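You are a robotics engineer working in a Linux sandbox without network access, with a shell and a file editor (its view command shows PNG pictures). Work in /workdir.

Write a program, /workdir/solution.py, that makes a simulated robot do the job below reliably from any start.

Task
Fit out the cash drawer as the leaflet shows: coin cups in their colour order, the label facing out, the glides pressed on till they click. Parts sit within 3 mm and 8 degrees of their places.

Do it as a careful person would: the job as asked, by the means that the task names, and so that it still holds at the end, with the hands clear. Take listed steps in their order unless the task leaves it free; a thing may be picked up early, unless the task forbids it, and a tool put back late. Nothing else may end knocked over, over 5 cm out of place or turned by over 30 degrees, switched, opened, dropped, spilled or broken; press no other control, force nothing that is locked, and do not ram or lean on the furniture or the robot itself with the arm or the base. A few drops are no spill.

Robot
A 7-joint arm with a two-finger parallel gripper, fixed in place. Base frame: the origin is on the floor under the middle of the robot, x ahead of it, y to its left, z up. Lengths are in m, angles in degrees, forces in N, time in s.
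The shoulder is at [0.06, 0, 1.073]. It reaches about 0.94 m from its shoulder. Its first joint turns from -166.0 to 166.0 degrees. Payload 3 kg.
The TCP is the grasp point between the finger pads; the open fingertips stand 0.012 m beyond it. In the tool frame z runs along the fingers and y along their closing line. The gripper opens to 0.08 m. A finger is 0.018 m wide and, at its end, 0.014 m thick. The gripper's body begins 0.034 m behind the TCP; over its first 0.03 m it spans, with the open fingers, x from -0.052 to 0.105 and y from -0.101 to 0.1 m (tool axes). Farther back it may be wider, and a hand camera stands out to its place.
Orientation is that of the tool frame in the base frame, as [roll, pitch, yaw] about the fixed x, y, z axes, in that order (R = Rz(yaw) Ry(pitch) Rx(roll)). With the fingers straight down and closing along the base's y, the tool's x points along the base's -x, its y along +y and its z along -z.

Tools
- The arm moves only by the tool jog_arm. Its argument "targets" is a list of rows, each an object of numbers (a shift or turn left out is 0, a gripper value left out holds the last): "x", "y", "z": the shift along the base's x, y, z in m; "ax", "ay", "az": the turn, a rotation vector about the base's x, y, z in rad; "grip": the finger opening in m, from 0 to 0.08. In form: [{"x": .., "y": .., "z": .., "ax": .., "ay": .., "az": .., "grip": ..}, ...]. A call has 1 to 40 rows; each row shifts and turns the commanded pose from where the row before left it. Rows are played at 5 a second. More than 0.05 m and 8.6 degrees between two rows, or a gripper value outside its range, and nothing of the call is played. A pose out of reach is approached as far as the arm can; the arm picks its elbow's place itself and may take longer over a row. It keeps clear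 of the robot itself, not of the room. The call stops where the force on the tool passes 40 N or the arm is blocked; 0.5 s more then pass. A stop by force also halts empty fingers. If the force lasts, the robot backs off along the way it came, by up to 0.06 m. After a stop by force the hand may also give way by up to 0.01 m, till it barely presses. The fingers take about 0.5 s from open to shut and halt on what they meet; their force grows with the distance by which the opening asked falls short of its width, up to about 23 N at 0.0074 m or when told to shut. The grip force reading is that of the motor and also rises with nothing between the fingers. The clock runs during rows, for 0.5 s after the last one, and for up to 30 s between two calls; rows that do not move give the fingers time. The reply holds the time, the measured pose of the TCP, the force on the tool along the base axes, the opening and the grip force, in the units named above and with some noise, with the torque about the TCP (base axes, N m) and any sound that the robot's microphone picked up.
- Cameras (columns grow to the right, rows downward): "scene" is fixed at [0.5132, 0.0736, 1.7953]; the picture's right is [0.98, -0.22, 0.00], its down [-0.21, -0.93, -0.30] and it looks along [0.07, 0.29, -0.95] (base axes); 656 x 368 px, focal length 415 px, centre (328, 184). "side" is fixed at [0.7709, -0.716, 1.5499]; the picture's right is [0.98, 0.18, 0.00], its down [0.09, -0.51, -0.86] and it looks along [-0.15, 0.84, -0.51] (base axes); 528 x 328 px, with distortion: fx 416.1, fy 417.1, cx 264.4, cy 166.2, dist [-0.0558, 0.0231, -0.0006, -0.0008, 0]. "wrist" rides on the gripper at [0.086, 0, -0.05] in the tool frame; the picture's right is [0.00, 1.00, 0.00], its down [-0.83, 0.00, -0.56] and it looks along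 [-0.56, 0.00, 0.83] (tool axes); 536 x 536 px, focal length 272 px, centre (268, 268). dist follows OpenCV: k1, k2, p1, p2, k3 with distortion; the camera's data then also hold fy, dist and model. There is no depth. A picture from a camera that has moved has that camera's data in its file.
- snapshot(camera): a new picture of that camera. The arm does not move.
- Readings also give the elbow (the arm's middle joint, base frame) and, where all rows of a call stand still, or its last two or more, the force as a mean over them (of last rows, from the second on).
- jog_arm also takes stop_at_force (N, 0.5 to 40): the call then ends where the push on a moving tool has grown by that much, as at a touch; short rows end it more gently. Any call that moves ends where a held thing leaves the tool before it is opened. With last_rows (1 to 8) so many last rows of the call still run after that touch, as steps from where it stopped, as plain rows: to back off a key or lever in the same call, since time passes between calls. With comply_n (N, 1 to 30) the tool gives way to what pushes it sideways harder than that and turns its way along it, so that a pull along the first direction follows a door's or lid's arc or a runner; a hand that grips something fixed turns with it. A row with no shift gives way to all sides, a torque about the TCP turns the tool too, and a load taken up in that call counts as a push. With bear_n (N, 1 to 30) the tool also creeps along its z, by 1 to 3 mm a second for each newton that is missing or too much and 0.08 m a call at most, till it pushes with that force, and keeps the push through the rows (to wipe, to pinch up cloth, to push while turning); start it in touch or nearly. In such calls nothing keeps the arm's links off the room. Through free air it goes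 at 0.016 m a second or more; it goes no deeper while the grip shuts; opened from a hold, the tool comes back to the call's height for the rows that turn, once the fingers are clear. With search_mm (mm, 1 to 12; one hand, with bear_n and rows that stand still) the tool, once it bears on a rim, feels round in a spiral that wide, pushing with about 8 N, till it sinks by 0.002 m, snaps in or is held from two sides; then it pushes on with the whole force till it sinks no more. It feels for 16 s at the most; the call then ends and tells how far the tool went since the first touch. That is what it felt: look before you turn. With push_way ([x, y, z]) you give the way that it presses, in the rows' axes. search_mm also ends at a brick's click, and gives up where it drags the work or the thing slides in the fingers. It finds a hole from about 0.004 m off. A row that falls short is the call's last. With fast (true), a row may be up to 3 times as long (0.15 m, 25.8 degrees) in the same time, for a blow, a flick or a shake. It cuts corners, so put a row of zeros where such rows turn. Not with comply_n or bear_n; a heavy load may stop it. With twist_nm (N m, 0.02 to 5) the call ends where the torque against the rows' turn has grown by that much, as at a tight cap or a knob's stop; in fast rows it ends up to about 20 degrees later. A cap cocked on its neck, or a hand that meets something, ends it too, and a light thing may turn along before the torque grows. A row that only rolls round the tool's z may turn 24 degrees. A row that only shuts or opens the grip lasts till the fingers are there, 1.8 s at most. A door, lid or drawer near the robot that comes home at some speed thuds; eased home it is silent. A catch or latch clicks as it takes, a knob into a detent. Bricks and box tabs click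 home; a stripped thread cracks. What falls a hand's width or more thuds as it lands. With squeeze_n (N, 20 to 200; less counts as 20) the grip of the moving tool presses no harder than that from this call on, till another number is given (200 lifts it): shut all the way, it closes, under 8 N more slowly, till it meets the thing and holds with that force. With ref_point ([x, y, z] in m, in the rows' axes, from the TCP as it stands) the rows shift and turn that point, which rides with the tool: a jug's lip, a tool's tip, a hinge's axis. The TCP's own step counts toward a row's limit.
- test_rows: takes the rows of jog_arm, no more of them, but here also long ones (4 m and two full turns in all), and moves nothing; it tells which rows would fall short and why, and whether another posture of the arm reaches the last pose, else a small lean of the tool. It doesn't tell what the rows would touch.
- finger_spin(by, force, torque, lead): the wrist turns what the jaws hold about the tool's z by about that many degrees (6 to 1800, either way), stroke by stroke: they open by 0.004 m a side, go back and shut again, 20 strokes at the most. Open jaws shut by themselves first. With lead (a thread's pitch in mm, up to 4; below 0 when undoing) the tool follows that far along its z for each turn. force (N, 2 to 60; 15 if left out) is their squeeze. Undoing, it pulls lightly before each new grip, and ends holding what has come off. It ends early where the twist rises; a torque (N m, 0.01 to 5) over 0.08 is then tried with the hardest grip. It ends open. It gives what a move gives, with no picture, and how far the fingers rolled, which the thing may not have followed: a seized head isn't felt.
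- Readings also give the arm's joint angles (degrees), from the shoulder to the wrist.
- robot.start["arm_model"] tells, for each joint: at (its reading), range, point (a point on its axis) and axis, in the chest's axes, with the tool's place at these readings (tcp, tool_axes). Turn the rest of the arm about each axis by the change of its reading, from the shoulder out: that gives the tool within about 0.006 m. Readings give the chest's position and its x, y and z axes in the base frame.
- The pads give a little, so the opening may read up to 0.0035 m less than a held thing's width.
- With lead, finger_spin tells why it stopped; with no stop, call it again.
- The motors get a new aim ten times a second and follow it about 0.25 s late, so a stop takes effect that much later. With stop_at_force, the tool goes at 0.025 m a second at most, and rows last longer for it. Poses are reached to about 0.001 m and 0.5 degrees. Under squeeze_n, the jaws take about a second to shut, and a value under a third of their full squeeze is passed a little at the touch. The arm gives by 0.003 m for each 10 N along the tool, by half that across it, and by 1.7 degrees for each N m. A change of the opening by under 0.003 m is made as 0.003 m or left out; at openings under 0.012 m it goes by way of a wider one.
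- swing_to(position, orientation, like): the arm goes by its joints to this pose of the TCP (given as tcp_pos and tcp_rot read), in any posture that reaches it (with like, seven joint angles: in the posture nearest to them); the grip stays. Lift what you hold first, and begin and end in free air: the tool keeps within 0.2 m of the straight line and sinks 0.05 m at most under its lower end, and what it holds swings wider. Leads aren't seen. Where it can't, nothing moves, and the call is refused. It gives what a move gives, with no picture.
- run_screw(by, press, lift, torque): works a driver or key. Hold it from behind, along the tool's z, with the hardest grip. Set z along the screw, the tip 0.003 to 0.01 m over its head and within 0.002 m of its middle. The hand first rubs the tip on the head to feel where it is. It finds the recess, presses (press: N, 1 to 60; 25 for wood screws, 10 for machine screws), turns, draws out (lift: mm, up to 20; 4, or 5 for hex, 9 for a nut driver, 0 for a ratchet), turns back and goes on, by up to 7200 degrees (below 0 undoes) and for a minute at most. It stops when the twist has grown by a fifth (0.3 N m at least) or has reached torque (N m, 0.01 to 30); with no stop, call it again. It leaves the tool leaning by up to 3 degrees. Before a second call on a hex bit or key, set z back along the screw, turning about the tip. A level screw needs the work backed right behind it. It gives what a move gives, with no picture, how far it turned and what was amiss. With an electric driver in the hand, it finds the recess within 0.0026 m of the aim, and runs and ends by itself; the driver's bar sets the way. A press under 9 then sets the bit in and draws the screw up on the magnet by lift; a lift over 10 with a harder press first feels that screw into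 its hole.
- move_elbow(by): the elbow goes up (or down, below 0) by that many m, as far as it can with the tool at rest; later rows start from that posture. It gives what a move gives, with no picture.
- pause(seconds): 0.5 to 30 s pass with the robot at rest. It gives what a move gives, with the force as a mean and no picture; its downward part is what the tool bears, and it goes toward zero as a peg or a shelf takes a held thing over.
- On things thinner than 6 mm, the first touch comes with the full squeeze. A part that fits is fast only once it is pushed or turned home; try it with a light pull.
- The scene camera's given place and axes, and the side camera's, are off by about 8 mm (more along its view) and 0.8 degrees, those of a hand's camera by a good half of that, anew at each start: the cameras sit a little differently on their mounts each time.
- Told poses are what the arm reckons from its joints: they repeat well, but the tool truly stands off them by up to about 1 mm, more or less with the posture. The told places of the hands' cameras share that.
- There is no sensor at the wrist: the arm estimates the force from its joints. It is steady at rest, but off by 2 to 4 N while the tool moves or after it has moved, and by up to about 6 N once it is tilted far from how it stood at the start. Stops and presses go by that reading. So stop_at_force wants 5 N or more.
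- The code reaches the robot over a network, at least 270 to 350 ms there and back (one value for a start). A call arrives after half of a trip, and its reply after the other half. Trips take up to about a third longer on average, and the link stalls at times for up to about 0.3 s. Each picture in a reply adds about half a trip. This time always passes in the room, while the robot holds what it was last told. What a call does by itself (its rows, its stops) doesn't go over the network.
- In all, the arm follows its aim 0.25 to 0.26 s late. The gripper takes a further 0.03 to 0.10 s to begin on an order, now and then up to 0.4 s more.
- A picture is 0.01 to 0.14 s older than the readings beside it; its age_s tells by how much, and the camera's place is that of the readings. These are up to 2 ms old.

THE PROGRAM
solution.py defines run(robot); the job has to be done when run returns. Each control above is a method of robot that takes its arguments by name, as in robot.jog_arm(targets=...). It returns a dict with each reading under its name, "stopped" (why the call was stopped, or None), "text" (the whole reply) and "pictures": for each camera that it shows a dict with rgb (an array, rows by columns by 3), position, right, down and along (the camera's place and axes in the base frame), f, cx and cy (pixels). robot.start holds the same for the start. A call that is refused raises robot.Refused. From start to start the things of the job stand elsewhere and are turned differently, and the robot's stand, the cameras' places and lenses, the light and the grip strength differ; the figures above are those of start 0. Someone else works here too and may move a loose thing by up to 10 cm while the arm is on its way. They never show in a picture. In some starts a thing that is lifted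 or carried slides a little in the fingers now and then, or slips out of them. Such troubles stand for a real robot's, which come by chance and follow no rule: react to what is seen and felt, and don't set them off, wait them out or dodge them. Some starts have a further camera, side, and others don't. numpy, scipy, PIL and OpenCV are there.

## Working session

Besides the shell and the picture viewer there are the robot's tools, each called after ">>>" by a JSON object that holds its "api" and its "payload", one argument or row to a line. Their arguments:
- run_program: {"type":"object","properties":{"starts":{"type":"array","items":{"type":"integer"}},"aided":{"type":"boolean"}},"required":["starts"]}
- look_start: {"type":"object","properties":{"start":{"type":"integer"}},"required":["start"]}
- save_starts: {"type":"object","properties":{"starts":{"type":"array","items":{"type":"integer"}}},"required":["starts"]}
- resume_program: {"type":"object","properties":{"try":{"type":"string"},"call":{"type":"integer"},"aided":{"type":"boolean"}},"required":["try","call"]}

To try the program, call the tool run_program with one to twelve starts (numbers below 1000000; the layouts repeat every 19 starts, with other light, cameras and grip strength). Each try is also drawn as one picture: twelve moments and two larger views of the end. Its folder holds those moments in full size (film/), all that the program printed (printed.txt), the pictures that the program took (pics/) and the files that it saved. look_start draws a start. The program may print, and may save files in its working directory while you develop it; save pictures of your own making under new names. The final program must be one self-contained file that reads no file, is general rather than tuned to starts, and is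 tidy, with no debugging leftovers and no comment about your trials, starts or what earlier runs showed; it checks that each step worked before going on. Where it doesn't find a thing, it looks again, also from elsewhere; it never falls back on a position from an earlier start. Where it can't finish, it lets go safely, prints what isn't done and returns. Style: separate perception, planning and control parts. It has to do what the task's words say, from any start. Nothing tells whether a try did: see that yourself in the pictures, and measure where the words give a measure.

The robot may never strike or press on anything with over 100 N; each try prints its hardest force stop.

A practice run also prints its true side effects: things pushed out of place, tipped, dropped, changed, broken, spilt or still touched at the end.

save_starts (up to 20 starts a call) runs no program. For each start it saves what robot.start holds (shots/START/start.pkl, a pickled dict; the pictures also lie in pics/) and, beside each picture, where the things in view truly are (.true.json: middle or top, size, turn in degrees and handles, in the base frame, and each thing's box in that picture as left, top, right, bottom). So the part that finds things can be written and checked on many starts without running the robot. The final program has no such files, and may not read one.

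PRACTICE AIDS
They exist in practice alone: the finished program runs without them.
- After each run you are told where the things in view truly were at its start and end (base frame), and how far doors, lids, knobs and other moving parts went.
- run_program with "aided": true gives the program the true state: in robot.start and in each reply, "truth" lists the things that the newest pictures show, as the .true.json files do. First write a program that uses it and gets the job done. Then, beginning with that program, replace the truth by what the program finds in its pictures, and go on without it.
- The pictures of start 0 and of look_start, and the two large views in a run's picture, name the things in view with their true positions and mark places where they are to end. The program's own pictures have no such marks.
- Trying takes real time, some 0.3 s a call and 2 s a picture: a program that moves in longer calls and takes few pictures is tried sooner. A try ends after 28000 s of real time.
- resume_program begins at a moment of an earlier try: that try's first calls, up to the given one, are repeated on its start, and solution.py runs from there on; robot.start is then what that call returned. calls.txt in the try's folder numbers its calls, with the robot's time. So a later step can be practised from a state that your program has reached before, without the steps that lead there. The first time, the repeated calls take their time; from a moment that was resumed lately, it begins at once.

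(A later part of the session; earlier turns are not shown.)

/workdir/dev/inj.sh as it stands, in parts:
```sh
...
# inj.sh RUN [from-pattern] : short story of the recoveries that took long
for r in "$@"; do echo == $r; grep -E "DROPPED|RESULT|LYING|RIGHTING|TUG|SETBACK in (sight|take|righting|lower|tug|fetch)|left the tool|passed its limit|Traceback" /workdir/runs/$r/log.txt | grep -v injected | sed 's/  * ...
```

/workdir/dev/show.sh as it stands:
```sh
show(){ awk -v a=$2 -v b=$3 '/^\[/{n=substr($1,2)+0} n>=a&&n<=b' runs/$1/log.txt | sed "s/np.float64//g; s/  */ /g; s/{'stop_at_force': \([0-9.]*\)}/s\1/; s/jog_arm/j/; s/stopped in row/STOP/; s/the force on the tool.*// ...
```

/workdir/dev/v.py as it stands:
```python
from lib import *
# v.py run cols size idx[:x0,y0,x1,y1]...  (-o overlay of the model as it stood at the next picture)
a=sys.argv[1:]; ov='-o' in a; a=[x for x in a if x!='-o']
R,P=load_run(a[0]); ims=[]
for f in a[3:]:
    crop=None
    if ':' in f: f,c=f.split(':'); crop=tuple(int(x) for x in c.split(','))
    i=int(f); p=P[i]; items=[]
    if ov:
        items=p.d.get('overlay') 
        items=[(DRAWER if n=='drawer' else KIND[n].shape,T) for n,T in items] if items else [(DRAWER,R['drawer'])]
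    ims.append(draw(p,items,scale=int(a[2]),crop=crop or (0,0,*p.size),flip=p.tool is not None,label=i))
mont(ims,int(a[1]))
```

>>> {"api": "run_program", "payload": {
  "starts": [102,103,104,105,106,107]
}}

```text
start 102: the program ran to its end; ended at 997 s after 490 calls; force stops 0; side effects: none; picture: runs/041_start102/film.png
truly, at the start (base frame, m): long divider middle [0.235, 0.549, 0.767], turned 45.0 degrees; cross divider middle [0.319, 0.463, 0.767], turned 45.0 degrees; cross divider middle [0.291, 0.491, 0.767], turned 45.0 degrees; cross divider middle [0.262, 0.52, 0.767], turned 45.0 degrees; yellow coin cup middle [0.645, 0.182, 0.775], turned 55.0 degrees; note weight middle [0.626, -0.003, 0.77], turned 43.0 degrees; red coin cup middle [0.568, 0.072, 0.775], turned -42.0 degrees; note weight middle [0.67, 0.041, 0.77], turned -140.0 degrees; green coin cup middle [0.713, 0.221, 0.775], turned -45.0 degrees; note weight middle [0.708, 0.122, 0.77], turned 56.0 degrees; blue coin cup middle [0.61, 0.117, 0.775], turned -45.0 degrees; note weight middle [0.783, 0.15, 0.77], turned 45.0 degrees; drawer lock middle [0.446, 0.135, 0.767], turned -45.0 degrees; drawer pull middle [0.366, 0.21, 0.759], turned -45.0 degrees; cash label middle [0.292, 0.292, 0.764], turned -45.0 degrees; drawer glide middle [0.166, 0.527, 0.764], turned 26.0 degrees
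truly, at the end (base frame, m): long divider middle [0.475, 0.319, 0.768], turned -45.0 degrees; cross divider middle [0.457, 0.403, 0.768], turned 45.0 degrees; cross divider middle [0.508, 0.352, 0.768], turned 45.0 degrees; cross divider middle [0.559, 0.301, 0.768], turned 45.0 degrees; yellow coin cup middle [0.379, 0.377, 0.769], turned 135.0 degrees; note weight middle [0.468, 0.465, 0.764], turned -45.0 degrees; red coin cup middle [0.43, 0.326, 0.769], turned -45.0 degrees; note weight middle [0.518, 0.414, 0.764], turned -45.0 degrees; green coin cup middle [0.481, 0.275, 0.769], turned -45.0 degrees; note weight middle [0.569, 0.363, 0.764], turned -45.0 degrees; blue coin cup middle [0.532, 0.224, 0.769], turned -45.0 degrees; note weight middle [0.62, 0.312, 0.764], turned -45.0 degrees; drawer lock middle [0.491, 0.208, 0.785], turned -45.0 degrees; drawer pull middle [0.408, 0.251, 0.772], turned -45.0 degrees; cash label middle [0.355, 0.33, 0.778], turned -45.0 degrees; drawer glide middle [0.674, 0.299, 0.799], turned -176.0 degrees
The drawer is fitted out.

start 103: the program ran to its end; ended at 1019 s after 495 calls; force stops 0; side effects: none; picture: runs/041_start103/film.png
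truly, at the start (base frame, m): long divider middle [0.235, 0.62, 0.767], turned 45.0 degrees; cross divider middle [0.319, 0.534, 0.767], turned 45.0 degrees; cross divider middle [0.291, 0.562, 0.767], turned 45.0 degrees; cross divider middle [0.262, 0.59, 0.767], turned 45.0 degrees; yellow coin cup middle [0.664, 0.25, 0.775], turned -40.0 degrees; note weight middle [0.629, 0.074, 0.77], turned 23.0 degrees; red coin cup middle [0.558, 0.136, 0.775], turned -45.0 degrees; note weight middle [0.674, 0.121, 0.77], turned 40.0 degrees; green coin cup middle [0.713, 0.291, 0.775], turned -45.0 degrees; note weight middle [0.709, 0.158, 0.77], turned 42.0 degrees; blue coin cup middle [0.611, 0.197, 0.775], turned -61.0 degrees; note weight middle [0.757, 0.226, 0.77], turned 152.0 degrees; drawer lock middle [0.446, 0.205, 0.767], turned -45.0 degrees; drawer pull middle [0.366, 0.28, 0.759], turned -45.0 degrees; cash label middle [0.292, 0.363, 0.764], turned -45.0 degrees; drawer glide middle [0.153, 0.605, 0.764], turned 21.0 degrees
truly, at the end (base frame, m): long divider middle [0.475, 0.39, 0.768], turned -45.0 degrees; cross divider middle [0.457, 0.474, 0.768], turned 45.0 degrees; cross divider middle [0.508, 0.423, 0.768], turned 45.0 degrees; cross divider middle [0.559, 0.372, 0.768], turned 45.0 degrees; yellow coin cup middle [0.38, 0.447, 0.769], turned -45.0 degrees; note weight middle [0.468, 0.536, 0.764], turned -45.0 degrees; red coin cup middle [0.43, 0.396, 0.769], turned -45.0 degrees; note weight middle [0.519, 0.485, 0.764], turned -45.0 degrees; green coin cup middle [0.481, 0.345, 0.769], turned -45.0 degrees; note weight middle [0.569, 0.434, 0.764], turned -45.0 degrees; blue coin cup middle [0.532, 0.294, 0.769], turned -45.0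 degrees; note weight middle [0.621, 0.382, 0.764], turned -43.0 degrees; drawer lock middle [0.491, 0.279, 0.785], turned -45.0 degrees; drawer pull middle [0.408, 0.322, 0.772], turned -45.0 degrees; cash label middle [0.355, 0.401, 0.778], turned -45.0 degrees; drawer glide middle [0.674, 0.37, 0.799], turned -30.0 degrees
The drawer is fitted out.

start 104: the program ran to its end; ended at 1501 s after 692 calls; force stops 0; side effects: none; picture: runs/041_start104/film.png
truly, at the start (base frame, m): long divider middle [0.306, 0.62, 0.767], turned 45.0 degrees; cross divider middle [0.39, 0.534, 0.767], turned 45.0 degrees; cross divider middle [0.361, 0.562, 0.767], turned 45.0 degrees; cross divider middle [0.333, 0.59, 0.767], turned 45.0 degrees; yellow coin cup middle [0.732, 0.24, 0.775], turned -45.0 degrees; note weight middle [0.663, 0.082, 0.77], turned -35.0 degrees; red coin cup middle [0.613, 0.144, 0.775], turned 38.0 degrees; note weight middle [0.754, 0.13, 0.77], turned 35.0 degrees; green coin cup middle [0.771, 0.292, 0.775], turned -42.0 degrees; note weight middle [0.804, 0.179, 0.77], turned 46.0 degrees; blue coin cup middle [0.68, 0.188, 0.775], turned -45.0 degrees; note weight middle [0.847, 0.227, 0.77], turned -105.0 degrees; drawer lock middle [0.516, 0.205, 0.767], turned -45.0 degrees; drawer pull middle [0.437, 0.28, 0.759], turned -45.0 degrees; cash label middle [0.363, 0.363, 0.764], turned -45.0 degrees; drawer glide middle [0.31, 0.675, 0.764], turned -82.0 degrees
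truly, at the end (base frame, m): long divider middle [0.545, 0.39, 0.768], turned -45.0 degrees; cross divider middle [0.528, 0.474, 0.768], turned 45.0 degrees; cross divider middle [0.579, 0.423, 0.768], turned 45.0 degrees; cross divider middle [0.629, 0.372, 0.768], turned 45.0 degrees; yellow coin cup middle [0.45, 0.447, 0.769], turned -45.0 degrees; note weight middle [0.538, 0.535, 0.764], turned -45.0 degrees; red coin cup middle [0.501, 0.396, 0.769], turned 135.0 degrees; note weight middle [0.59, 0.485, 0.764], turned -45.0 degrees; green coin cup middle [0.552, 0.346, 0.769], turned -45.0 degrees; note weight middle [0.64, 0.434, 0.764], turned -45.0 degrees; blue coin cup middle [0.603, 0.294, 0.769], turned -45.0 degrees; note weight middle [0.691, 0.383, 0.764], turned -45.0 degrees; drawer lock middle [0.562, 0.279, 0.785], turned -45.0 degrees; drawer pull middle [0.478, 0.322, 0.772], turned -45.0 degrees; cash label middle [0.426, 0.401, 0.778], turned -45.0 degrees; drawer glide middle [0.414, 0.478, 0.799], turned -92.0 degrees
The drawer is fitted out.

start 105: the program ran to its end; ended at 1015 s after 480 calls; force stops 0; side effects: none; picture: runs/041_start105/film.png
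truly, at the start (base frame, m): long divider middle [0.2, 0.585, 0.767], turned 45.0 degrees; cross divider middle [0.284, 0.499, 0.767], turned 45.0 degrees; cross divider middle [0.255, 0.527, 0.767], turned 45.0 degrees; cross divider middle [0.227, 0.555, 0.767], turned 45.0 degrees; yellow coin cup middle [0.619, 0.197, 0.775], turned -39.0 degrees; note weight middle [0.604, 0.029, 0.77], turned 52.0 degrees; red coin cup middle [0.514, 0.086, 0.775], turned -161.0 degrees; note weight middle [0.631, 0.076, 0.77], turned 50.0 degrees; green coin cup middle [0.677, 0.256, 0.775], turned -45.0 degrees; note weight middle [0.706, 0.154, 0.77], turned 44.0 degrees; blue coin cup middle [0.559, 0.152, 0.775], turned -49.0 degrees; note weight middle [0.75, 0.19, 0.77], turned 44.0 degrees; drawer lock middle [0.41, 0.17, 0.767], turned -45.0 degrees; drawer pull middle [0.331, 0.245, 0.759], turned -45.0 degrees; cash label middle [0.257, 0.327, 0.764], turned -45.0 degrees; drawer glide middle [0.131, 0.453, 0.764], turned 46.0 degrees
truly, at the end (base frame, m): long divider middle [0.439, 0.354, 0.768], turned -45.0 degrees; cross divider middle [0.422, 0.439, 0.768], turned 45.0 degrees; cross divider middle [0.472, 0.388, 0.768], turned 45.0 degrees; cross divider middle [0.523, 0.337, 0.768], turned 45.0 degrees; yellow coin cup middle [0.344, 0.412, 0.769], turned -45.0 degrees; note weight middle [0.432, 0.5, 0.764], turned -45.0 degrees; red coin cup middle [0.394, 0.361, 0.769], turned -45.0 degrees; note weight middle [0.483, 0.449, 0.764], turned -45.0 degrees; green coin cup middle [0.445, 0.31, 0.769], turned -45.0 degrees; note weight middle [0.534, 0.399, 0.764], turned -45.0 degrees; blue coin cup middle [0.497, 0.259, 0.769], turned -45.0 degrees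; note weight middle [0.584, 0.347, 0.764], turned -46.0 degrees; drawer lock middle [0.456, 0.243, 0.785], turned -45.0 degrees; drawer pull middle [0.372, 0.286, 0.772], turned -45.0 degrees; cash label middle [0.32, 0.365, 0.778], turned -45.0 degrees; drawer glide middle [0.419, 0.554, 0.799], turned 16.0 degrees
The drawer is fitted out.

start 106: the program ran to its end; ended at 1116 s after 468 calls; force stops 0; side effects: none; picture: runs/041_start106/film.png
truly, at the start (base frame, m): long divider middle [0.235, 0.62, 0.767], turned 45.0 degrees; cross divider middle [0.319, 0.534, 0.767], turned 45.0 degrees; cross divider middle [0.291, 0.562, 0.767], turned 45.0 degrees; cross divider middle [0.262, 0.59, 0.767], turned 45.0 degrees; yellow coin cup middle [0.668, 0.239, 0.775], turned -41.0 degrees; note weight middle [0.626, 0.064, 0.77], turned 176.0 degrees; red coin cup middle [0.518, 0.136, 0.775], turned 99.0 degrees; note weight middle [0.705, 0.118, 0.77], turned 34.0 degrees; green coin cup middle [0.713, 0.291, 0.775], turned -45.0 degrees; note weight middle [0.744, 0.186, 0.77], turned 49.0 degrees; blue coin cup middle [0.593, 0.189, 0.775], turned -42.0 degrees; note weight middle [0.78, 0.225, 0.77], turned 42.0 degrees; drawer lock middle [0.446, 0.205, 0.767], turned -45.0 degrees; drawer pull middle [0.366, 0.28, 0.759], turned -45.0 degrees; cash label middle [0.292, 0.363, 0.764], turned -45.0 degrees; drawer glide middle [0.186, 0.475, 0.764], turned -109.0 degrees
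truly, at the end (base frame, m): long divider middle [0.475, 0.389, 0.768], turned -45.0 degrees; cross divider middle [0.365, 0.512, 0.762], turned 45.0 degrees; cross divider middle [0.458, 0.474, 0.768], turned 45.0 degrees; cross divider middle [0.509, 0.423, 0.768], turned 45.0 degrees; yellow coin cup middle [0.668, 0.239, 0.775], turned -41.0 degrees; note weight middle [0.626, 0.064, 0.77], turned 176.0 degrees; red coin cup middle [0.518, 0.136, 0.775], turned 99.0 degrees; note weight middle [0.705, 0.118, 0.77], turned 34.0 degrees; green coin cup middle [0.713, 0.291, 0.775], turned -45.0 degrees; note weight middle [0.744, 0.186, 0.77], turned 49.0 degrees; blue coin cup middle [0.593, 0.189, 0.775], turned -42.0 degrees; note weight middle [0.78, 0.225, 0.77], turned 42.0 degrees; drawer lock middle [0.446, 0.205, 0.767], turned -45.0 degrees; drawer pull middle [0.366, 0.28, 0.759], turned -45.0 degrees; cash label middle [0.292, 0.363, 0.764], turned -45.0 degrees; drawer glide middle [0.186, 0.475, 0.764], turned -109.0 degrees
Stopped: no cross divider was found.
Not fitted: 1 cross divider, 4 note weights, 4 coin cups, 1 lock, 1 label, 1 pull, 4 glides.

start 107: the program ran to its end; ended at 1117 s after 530 calls; force stops 0; side effects: none; picture: runs/041_start107/film.png
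truly, at the start (base frame, m): long divider middle [0.271, 0.655, 0.767], turned 45.0 degrees; cross divider middle [0.354, 0.569, 0.767], turned 45.0 degrees; cross divider middle [0.326, 0.598, 0.767], turned 45.0 degrees; cross divider middle [0.298, 0.626, 0.767], turned 45.0 degrees; yellow coin cup middle [0.703, 0.275, 0.775], turned -40.0 degrees; note weight middle [0.668, 0.094, 0.77], turned 134.0 degrees; red coin cup middle [0.611, 0.162, 0.775], turned -30.0 degrees; note weight middle [0.725, 0.166, 0.77], turned 45.0 degrees; green coin cup middle [0.745, 0.325, 0.775], turned -46.0 degrees; note weight middle [0.772, 0.209, 0.77], turned 52.0 degrees; blue coin cup middle [0.652, 0.223, 0.775], turned -51.0 degrees; note weight middle [0.822, 0.264, 0.77], turned 45.0 degrees; drawer lock middle [0.481, 0.241, 0.767], turned -45.0 degrees; drawer pull middle [0.401, 0.316, 0.759], turned -45.0 degrees; cash label middle [0.327, 0.398, 0.764], turned -45.0 degrees; drawer glide middle [0.279, 0.699, 0.764], turned 61.0 degrees
truly, at the end (base frame, m): long divider middle [0.51, 0.425, 0.768], turned -45.0 degrees; cross divider middle [0.492, 0.509, 0.768], turned 45.0 degrees; cross divider middle [0.543, 0.458, 0.768], turned 45.0 degrees; cross divider middle [0.594, 0.408, 0.768], turned 45.0 degrees; yellow coin cup middle [0.415, 0.483, 0.769], turned -45.0 degrees; note weight middle [0.503, 0.571, 0.764], turned -45.0 degrees; red coin cup middle [0.466, 0.432, 0.769], turned -45.0 degrees; note weight middle [0.553, 0.52, 0.764], turned -45.0 degrees; green coin cup middle [0.517, 0.381, 0.769], turned -45.0 degrees; note weight middle [0.605, 0.47, 0.764], turned -45.0 degrees; blue coin cup middle [0.568, 0.331, 0.769], turned -45.0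 degrees; note weight middle [0.655, 0.418, 0.764], turned -45.0 degrees; drawer lock middle [0.526, 0.314, 0.785], turned -45.0 degrees; drawer pull middle [0.443, 0.357, 0.772], turned -45.0 degrees; cash label middle [0.39, 0.436, 0.778], turned -45.0 degrees; drawer glide middle [0.379, 0.513, 0.799], turned 41.0 degrees
The drawer is fitted out.
```

```bash
cd /workdir; python dev/sm.py 041 | uniq; cat dev/pl.sh; W=150 dev/pl.sh 041_start106
```

```text
041_start102 calls 490 t 975 snaps 4 presses 11 [-0.71,0.87] The drawer is fitted out.
      397:sight the glide is not where it was
041_start103 calls 495 t 994 snaps 4 presses 11 [-0.88,0.36] The drawer is fitted out.
      217:stopover
041_start104 calls 692 t 1477 snaps 4 presses 11 [-0.15,1.46] The drawer is fitted out.
      126:SLIP cross divider  82.86] 
      126:travel the arm was stopped on its way
      126:lower the arm was stopped on its way
      223:stopover
      335:SLIP note weight brass 86.16] 
      335:lower the note weight slipped out
041_start105 calls 480 t 990 snaps 4 presses 11 [-0.51,0.72] The drawer is fitted out.
      114:sight the cross divider is not where it was
041_start106 calls 468 t 1109 snaps 0 presses 3 [-0.62,-0.42] Stopped: no cross divider was found. Not fitted: 1 cross divider, 4 note weights, 4 coin cups, 1 lock, 1 label, 1 pull, 4 glides.
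      75:SLIP cross divider 110.7 ] 
      75:travel the arm was stopped on its way
      75:lower the arm was stopped on its way
      118:take the fingers missed the cross divider
      118:reslot the fingers missed the cross divider
      149:laying_out the fallen cross divider can't be gripped where it lies
      149:tug the cross divider can't be gripped where it stands
      351:laying_out the fallen cross divider can't be gripped where it lies
      351:tug the cross divider can't be gripped where it stands
041_start107 calls 530 t 1093 snaps 4 presses 11 [-0.66,1.04] The drawer is fitted out.
      253:SLIP coin cup red 108.73] 
      253:travel the arm was stopped on its way
      253:lower the arm was stopped on its way
      324:SLIP coin cup blue  -82.95 106.33] 
      324:travel the arm was stopped on its way
      324:lower the arm was stopped on its way
#!/bin/bash
for r in "$@"; do echo == $r; grep -E "DROPPED|RESULT|PLATE|FACES|EDGES|SQUARED|INSERTED|TUG|SETBACK in (sight|take|laying|lower|tug|fetch|travel|square)|left the tool|passed its limit|Traceback" /workdir/runs/$r/log.txt | grep -v injected | sed "s/  */ /g; s/array//g; s/SETBACK in//; s/est-true/e-t/; s/\. / /g; s/\.\]/]/g; s/cross divider/X/g; s/long divider/L/g; s/[(),']//g; s/\[ /[/g" | cut -c1-${W:-130}; done
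== 041_start106
 INSERTED L [0.44 -0.02 0.1 -0.2 0 -0.16]
[75] jog_arm 12 [-137.23 -45.67 110.7 ] F [-1.2 0.5 0.0] op 0.0 stopped in row 8: the held thing left the tool; the commanded pose is now the measured
  travel the arm was stopped on its way
  lower the arm was stopped on its way
 PLATE X pics 17 [-168. -36. 31] x [-0.05 0.99 0.11] z [-0.02 -0.11 0.99]  [0.22 0.05 0.05]
 FACES 4
  take the fingers missed the X
  take the fingers missed the X
 PLATE X pics 26 [-166. -36. 27] x [-0.03 1  0.06] z [-0  -0.06 1 ]  [0.26 0.19 0.05]
 FACES 0
  laying_out the fallen X cant be gripped where it lies
  tug the X cant be gripped where it stands
 PLATE X pics 35 False [0.09 0.08 0.08]
 INSERTED X [0.41 -1 0.3 -0.2 -0 0.04]
 PLATE X pics 52 False [0.17 0.07 0.06]
 INSERTED X [0.59 -1 0.02 -0.1 -0.2 0.04]
 PLATE X pics 69 [-167. -35. 20] x [0.02 -1  -0.05] z [0.19 0.05 -0.98]  [0.2 0.16 0.14]
 FACES 0
  laying_out the fallen X cant be gripped where it lies
  tug the X cant be gripped where it stands
 PLATE X pics 78 False [0.16 0.14 0.07]
```

```bash
cd /workdir; source dev/show.sh; W=150 show 041_start106 104 120; W=190 show 041_start105 112 116;  python dev/v.py 041_start106 4 380 -o 17 18 22 24 26 27 31 33
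```

```text
[104] pic 24 t=219.8
[105] move_elbow 0 {'by': 0.15} [-60.22 -39.75 154. ] F [-0.5, 0.6, -0.7] op 0.0796 out of reach, approached as far as the arm can: row 1
[106] j 14 [ -0.36 -133.43 148.5 ] F [-0.9, 0.6, -0.3] op 0.0796 
[108] pic 25 t=226.3
 PLATE cross divider pics 17 (array([-168., -36., 31.]), 'x', array([-0.05, 0.99, 0.11]), 'z', array([-0.02, -0.11, 0.99]), '') [0.22, 0.05, 0.05]
 FACES 4
[109] test every row is in reach
[110] j 27 [-198.76 6.37 105.6 ] F [1.9, 0.3, 0.7] op 0.0796 
[111] j 1 [-198.83 6.15 105.2 ] F [1.5, 0.5, 0.2] op 0.0292 
[112] j 6 s8.0 [-183.48 10.88 79.9 ] F [0.8, 0.1, 1.7] op 0.0292 
[113] j 5 s8.0 [-179.95 12.57 71.7 ] F [2.4, 0.3, 1.6] op 0.0292 
[114] j 5 s8.0 [-173.65 13.2 63.3 ] F [1.5, 1.2, 0.7] op 0.0292 
[115] j 5 s8.0 [-172.45 15.11 58.3 ] F [2.0, -1.2, 3.2] op 0.0292 
[116] j 1 [-173.51 14.61 62.4 ] F [2.0, -0.3, 10.0] op 0.0 
[117] j 5 [-171.88 13.83 67.3 ] F [1.6, 0.2, -1.7] op 0.0 
[118] j 1 [-171.95 13.9 67.3 ] F [1.6, 0.2, -1.8] op 0.0152 
 SETBACK in take the fingers missed the cross divider
 SETBACK in take the fingers missed the cross divider
 SETBACK in reslot the fingers missed the cross divider
[119] j 6 [-171.25 14.04 110.2 ] F [2.1, 0.1, -1.2] op 0.0152 
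[120] j 6 [ -3.44 -105.85 229.5 ] F [0.1, 1.4, -0.1] op 0.0152 
[112] j 1 [-291.74 -73.7 87.9 ] F [1.0, 0.6, -0.6] op 0.015 
[114] pic 20 t=263.6
 refit cross divider False [0. 0. 0. 0. 0. 0.] [((0.52), 121)] 
 SETBACK in sight the cross divider is not where it was
 SETBACK in fetch the cross divider is not where it was
[115] j 3 [-292.03 -73.41 110.2 ] F [0.6, 1.0, -0.9] op 0.015 
[116] j 3 [-291.03 -94.63 213.2 ] F [0.1, 1.0, -0.5] op 0.015 
```

View /workdir/view/a.png

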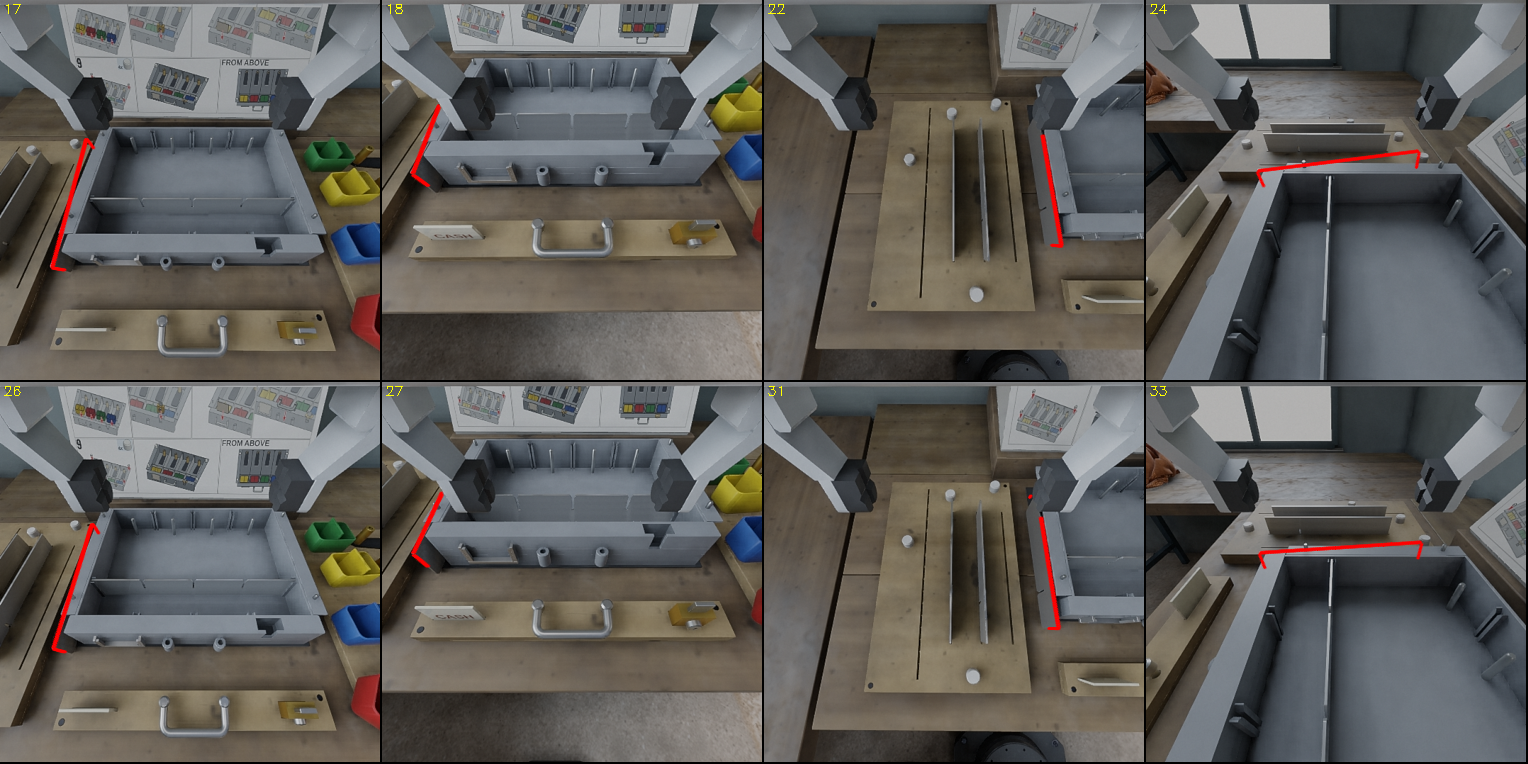

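```bash
cd /workdir; for r in runs/03[3457]*; do echo -n "${r:5} "; grep -E "DROPPED|RESULT|PLATE" $r/log.txt | grep -v label | awk '/PLATE/{if(p)next;p=1} /DROPPED/{p=0} {print}' | sed "s/  */ /g; s/array//g; s/\. / /g; s/\.\]/]/g; s/cross divider/X/g; s/long divider/L/g; s/[(),']//g; s/\[ /[/g; s/est-true.*//; s/ pics [0-9]*//; s/ row.*//; s/DROPPED/\n   D/" | cut -c1-90 | tr '\n' ' ' | sed 's/    D/\n   D/g'; echo; done; W=130 dev/pl.sh 038_start86 041_start104 | grep -E "left the|PLATE"
```

```text
033_start72  
   D L [-20 -47 111]  PLATE L [-28. -47. 53] x [0.97 0.16 -0.19] z [0.19 -0.02 0.98]  RESULT ok L True 51  
   D X [-195 -67 111]  PLATE X [-44. -47. 53] x [-1  0  -0.08] z [0.08 0.01 -1 ]  RESULT ok X True 136  
   D X [-292 -74 90]  PLATE X [-178. -1. 31] x [-0.01 -1  -0.01] z [0.72 -0.01 0.69]  RESULT LOST X True capped 265 
033_start73  
   D L [-78 -48 110]  PLATE L [-78. -62. 43] x [0.85 0.47 -0.23] z [0.51 -0.84 0.17]  RESULT ok L True 113  
   D X [-107 -34 111]  PLATE X [-97. -14. 40] x [-0.04 0.94 -0.34] z [1  0.04 0.01]  RESULT LOST X True capped 364 
033_start74  
   D L [-1 -47 110]  PLATE L [-19. -49. 52] x [0.98 0.12 -0.18] z [0.18 -0.02 0.98]  RESULT ok L True 49  
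   D X [-213 -75 79]  PLATE X [-188. -51. 17] x [0. 1. -0] z [1  -0  -0.07]  RESULT ok X True 108  
   D X [-215 -64 83]  PLATE X [-207. -46. 23] x [-0.02 1  -0.01] z [0.98 0.02 0.17]  RESULT LOST X True the fingers missed the X 208 
033_start75  
   D L [-215 -51 110]  PLATE L [-223. -64. 52] x [0.45 0.9  0.01] z [0.89 -0.45 0.06]  RESULT ok L True 78  
   D X [-125 -45 111]  PLATE X [-110. -12. 54] x [-0.18 0.91 -0.37] z [0.68 0.39 0.62]  RESULT ok X True 50  
   D X [-252 -88 67]  PLATE X [-256. -246. 8] x [-1  -0  0.03] z [0.01 0.93 0.36]  RESULT ok X True 100 
034_start76  
   D L [-175 -50 102]  PLATE L [-192. -63. 54] x [0.62 0.79 0.03] z [0.78 -0.62 0.08]  RESULT LOST L True capped 435 
034_start77  
   D L [0 -47 110]  PLATE L [-7. -48. 51] x [0.98 0.07 -0.18] z [0.18 0  0.98]  RESULT ok L True 88  
   D X [-125 -41 111]  PLATE X [-115. -8. 53] x [-0.13 0.93 -0.35] z [0.69 0.34 0.64]  RESULT ok X True 85  
   D X [-5 -32 102]  PLATE X [3. -8. 38] x [0.07 0.94 -0.32] z [1  -0.06 0.04]  RESULT ok X True 179 
034_start78  
   D L [-39 -47 110]  PLATE L [-59. -23. 37] x [0.95 0.22 -0.21] z [-0.22 0.97 0 ]  RESULT ok L True 144  
   D X [-195 -68 111]  PLATE X False [0.14 0.11 0.09] RESULT ok X True 88  
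   D X [-292 -75 90]  PLATE X [6. -48. 59] x [1  -0.01 0.04] z [0.04 0.14 -0.99]  RESULT LOST X True capped 361 
034_start79  
   D L [-19 -47 110]  PLATE L [-29. -66. 39] x [0.96 0.17 -0.2 ] z [0.21 -0.96 0.17]  RESULT ok L True 198  
   D X [-72 -20 99]  PLATE X [-56. 0. 33] x [0. 1. 0] z [0.7  0  -0.71]  RESULT LOST X True capped 375 
035_start80  
   D L [-78 -48 110]  PLATE L [-74. -67. 44] x [0.81 0.53 -0.23] z [0.58 -0.78 0.25]  RESULT ok L True 90  
   D X [-177 -61 111]  PLATE X False [0.1 0.1 0.08] RESULT ok X True 179  
   D X [-120 -49 111]  PLATE X [-112. -11. 39] x [0.08 0.94 -0.33] z [1  -0.08 0.03]  RESULT ok X True 448 
035_start81  
   D L [-117 -49 110]  PLATE L [-110. -62. 49] x [0.75 0.6  -0.27] z [0.6 -0.8 -0.1]  RESULT LOST L True no L was found 135 
035_start82  
   D L [-20 -47 110]  PLATE L [-23. -62. 36] x [-0.98 -0.09 0.2 ] z [0.1  -0.99 0.04]  RESULT ok L True 142  
   D X [-212 -75 66]  PLATE X False [0.03 0.01 0.0] RESULT ok X True 66  
   D X [-292 -75 79]  PLATE X False [0.11 0.09 0.09] RESULT ok X True 68 
035_start83  
   D L [-333 -53 78]  PLATE L [-313. -51. 26] x [0  -1  0.01] z [0.93 0.01 0.37]  RESULT LOST L True no L was found 167 
037_start81 
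[121] jog_arm 23 [-262.68 -70.34 81.57] F [-3.4 1.3 -0.7] op 0.0 stopped in row 4: the held thing left the tool; the commanded pos
 PLATE X pics 21 False [0.16 0.11 0.08]
[126] jog_arm 23 [-243.78 -67.45 82.86] F [-0.5 -1.3 -0.3] op 0.0 stopped in row 5: the held thing left the tool; the commanded po
 PLATE X pics 21 [-270. -55. 20] x [-0.01 1  0 ] z [1  0.01 0.05]  [0.29 0.29 0.27]
 PLATE X pics 30 [259. -248. 2] x [1. 0. -0] z [0  -1  -0.05]  [0.57 0.57 0.52]
[335] jog_arm 4 {stop_at_force: 8.0} [107.72 82.39 86.16] F [1.3 -1.6 0.4] op 0.0 stopped in row 4: the held thing left the tool; 
```

```bash
cd /workdir && ls && ls src dev && wc -l src/*.py && cat dev/build.sh
```

```text
__pycache__
dev
pics
runs
shots
solution.py
src
start0
view
dev:
48_plates.tmp
_all.py
a1.py
a2.py
a3.py
b1.py
ba.py
build.sh
c.sh
c1.py
cands0_033.pkl
cands1_033.pkl
e1.py
ed.py
f1.py
f2.py
f3.py
f4.py
feats0.pkl
feats1.pkl
fingers.pkl
g1.py
g1_023_start4.pkl
g1_023_start5.pkl
g2.py
g3.py
g4.py
g5.py
geo.py
h1.py
hard.py
he0.npy
hooks.py
ih.py
ih2.py
ih3.py
ih4.py
ih5.py
inj.sh
k1.py
l1.py
l2.py
lg.sh
lib.py
m1.py
m2.py
m3.py
m4.py
m5.py
m6.py
m7.py
m8.py
m9.py
md0.pkl
md1.0.pkl
md2.2.pkl
mem.py
mont.py
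more.py
mounts.pkl
p1.py
p2.py
p3.py
p4.py
p5.py
pl.sh
q1.py
q10.py
q11.py
q12.py
q13.py
q14.py
q15.py
q16.py
q17.py
q18.py
q19.py
q2.py
q20.py
q21.py
q22.py
q23.py
q24.py
q25.py
q26.py
q27.py
q28.py
q3.py
q30.py
q31.py
q32.py
q33.py
q34.py
q35.py
q36.py
q37.py
q38.py
q39.py
q4.py
q40.py
q41.py
q5.py
q50.py
q51.py
q52.py
q53.py
q54.py
q54.txt
q55.py
q6.py
q7.py
q8.py
q9.py
r1.py
reg.py
reg2.py
replay.py
restore.py
sh.py
show.sh
sm.py
src_019b
src_024
src_026
src_031
src_037
src_040
sv.py
t1.py
t2.py
t3.py
unused.py
v.py
x1.py
x_drop.py
x_fric.py
x_glide.py
x_inject.py
x_label.py
x_once.py
x_plates.py
x_reach.py
x_right.py
x_stop.py
x_swing.py
xlib.py

src:
00_head.py
10_geometry.py
20_shapes.py
25_kinds.py
30_pictures.py
35_search.py
40_drawer.py
45_colours.py
47_fallen.py
48_plates.py
50_bench.py
60_planning.py
70_arm.py
75_hand.py
80_job.py
    28 src/00_head.py
   260 src/10_geometry.py
   187 src/20_shapes.py
   124 src/25_kinds.py
   192 src/30_pictures.py
    68 src/35_search.py
    54 src/40_drawer.py
    96 src/45_colours.py
    94 src/47_fallen.py
    90 src/48_plates.py
   292 src/50_bench.py
   334 src/60_planning.py
    83 src/70_arm.py
   277 src/75_hand.py
   218 src/80_job.py
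  2397 total
#!/bin/bash
# build.sh [final]
cd /workdir
python - "$@" <<'P'
import glob,sys
s='\n\n'.join(open(f).read().rstrip('\n')+'\n' for f in sorted(glob.glob('src/[0-9]*.py')))
if 'final' not in sys.argv:
    import os
    h=open('dev/hooks.py').read()
    s+=h.replace('#MORE',open('dev/more.py').read() if os.path.exists('dev/more.py') else '')
    for f in sys.argv[1:]: s+='\n'+open(f).read()
compile(s,'solution.py','exec'); open('solution.py','w').write(s); print(len(s.split('\n')),'lines')
P
```

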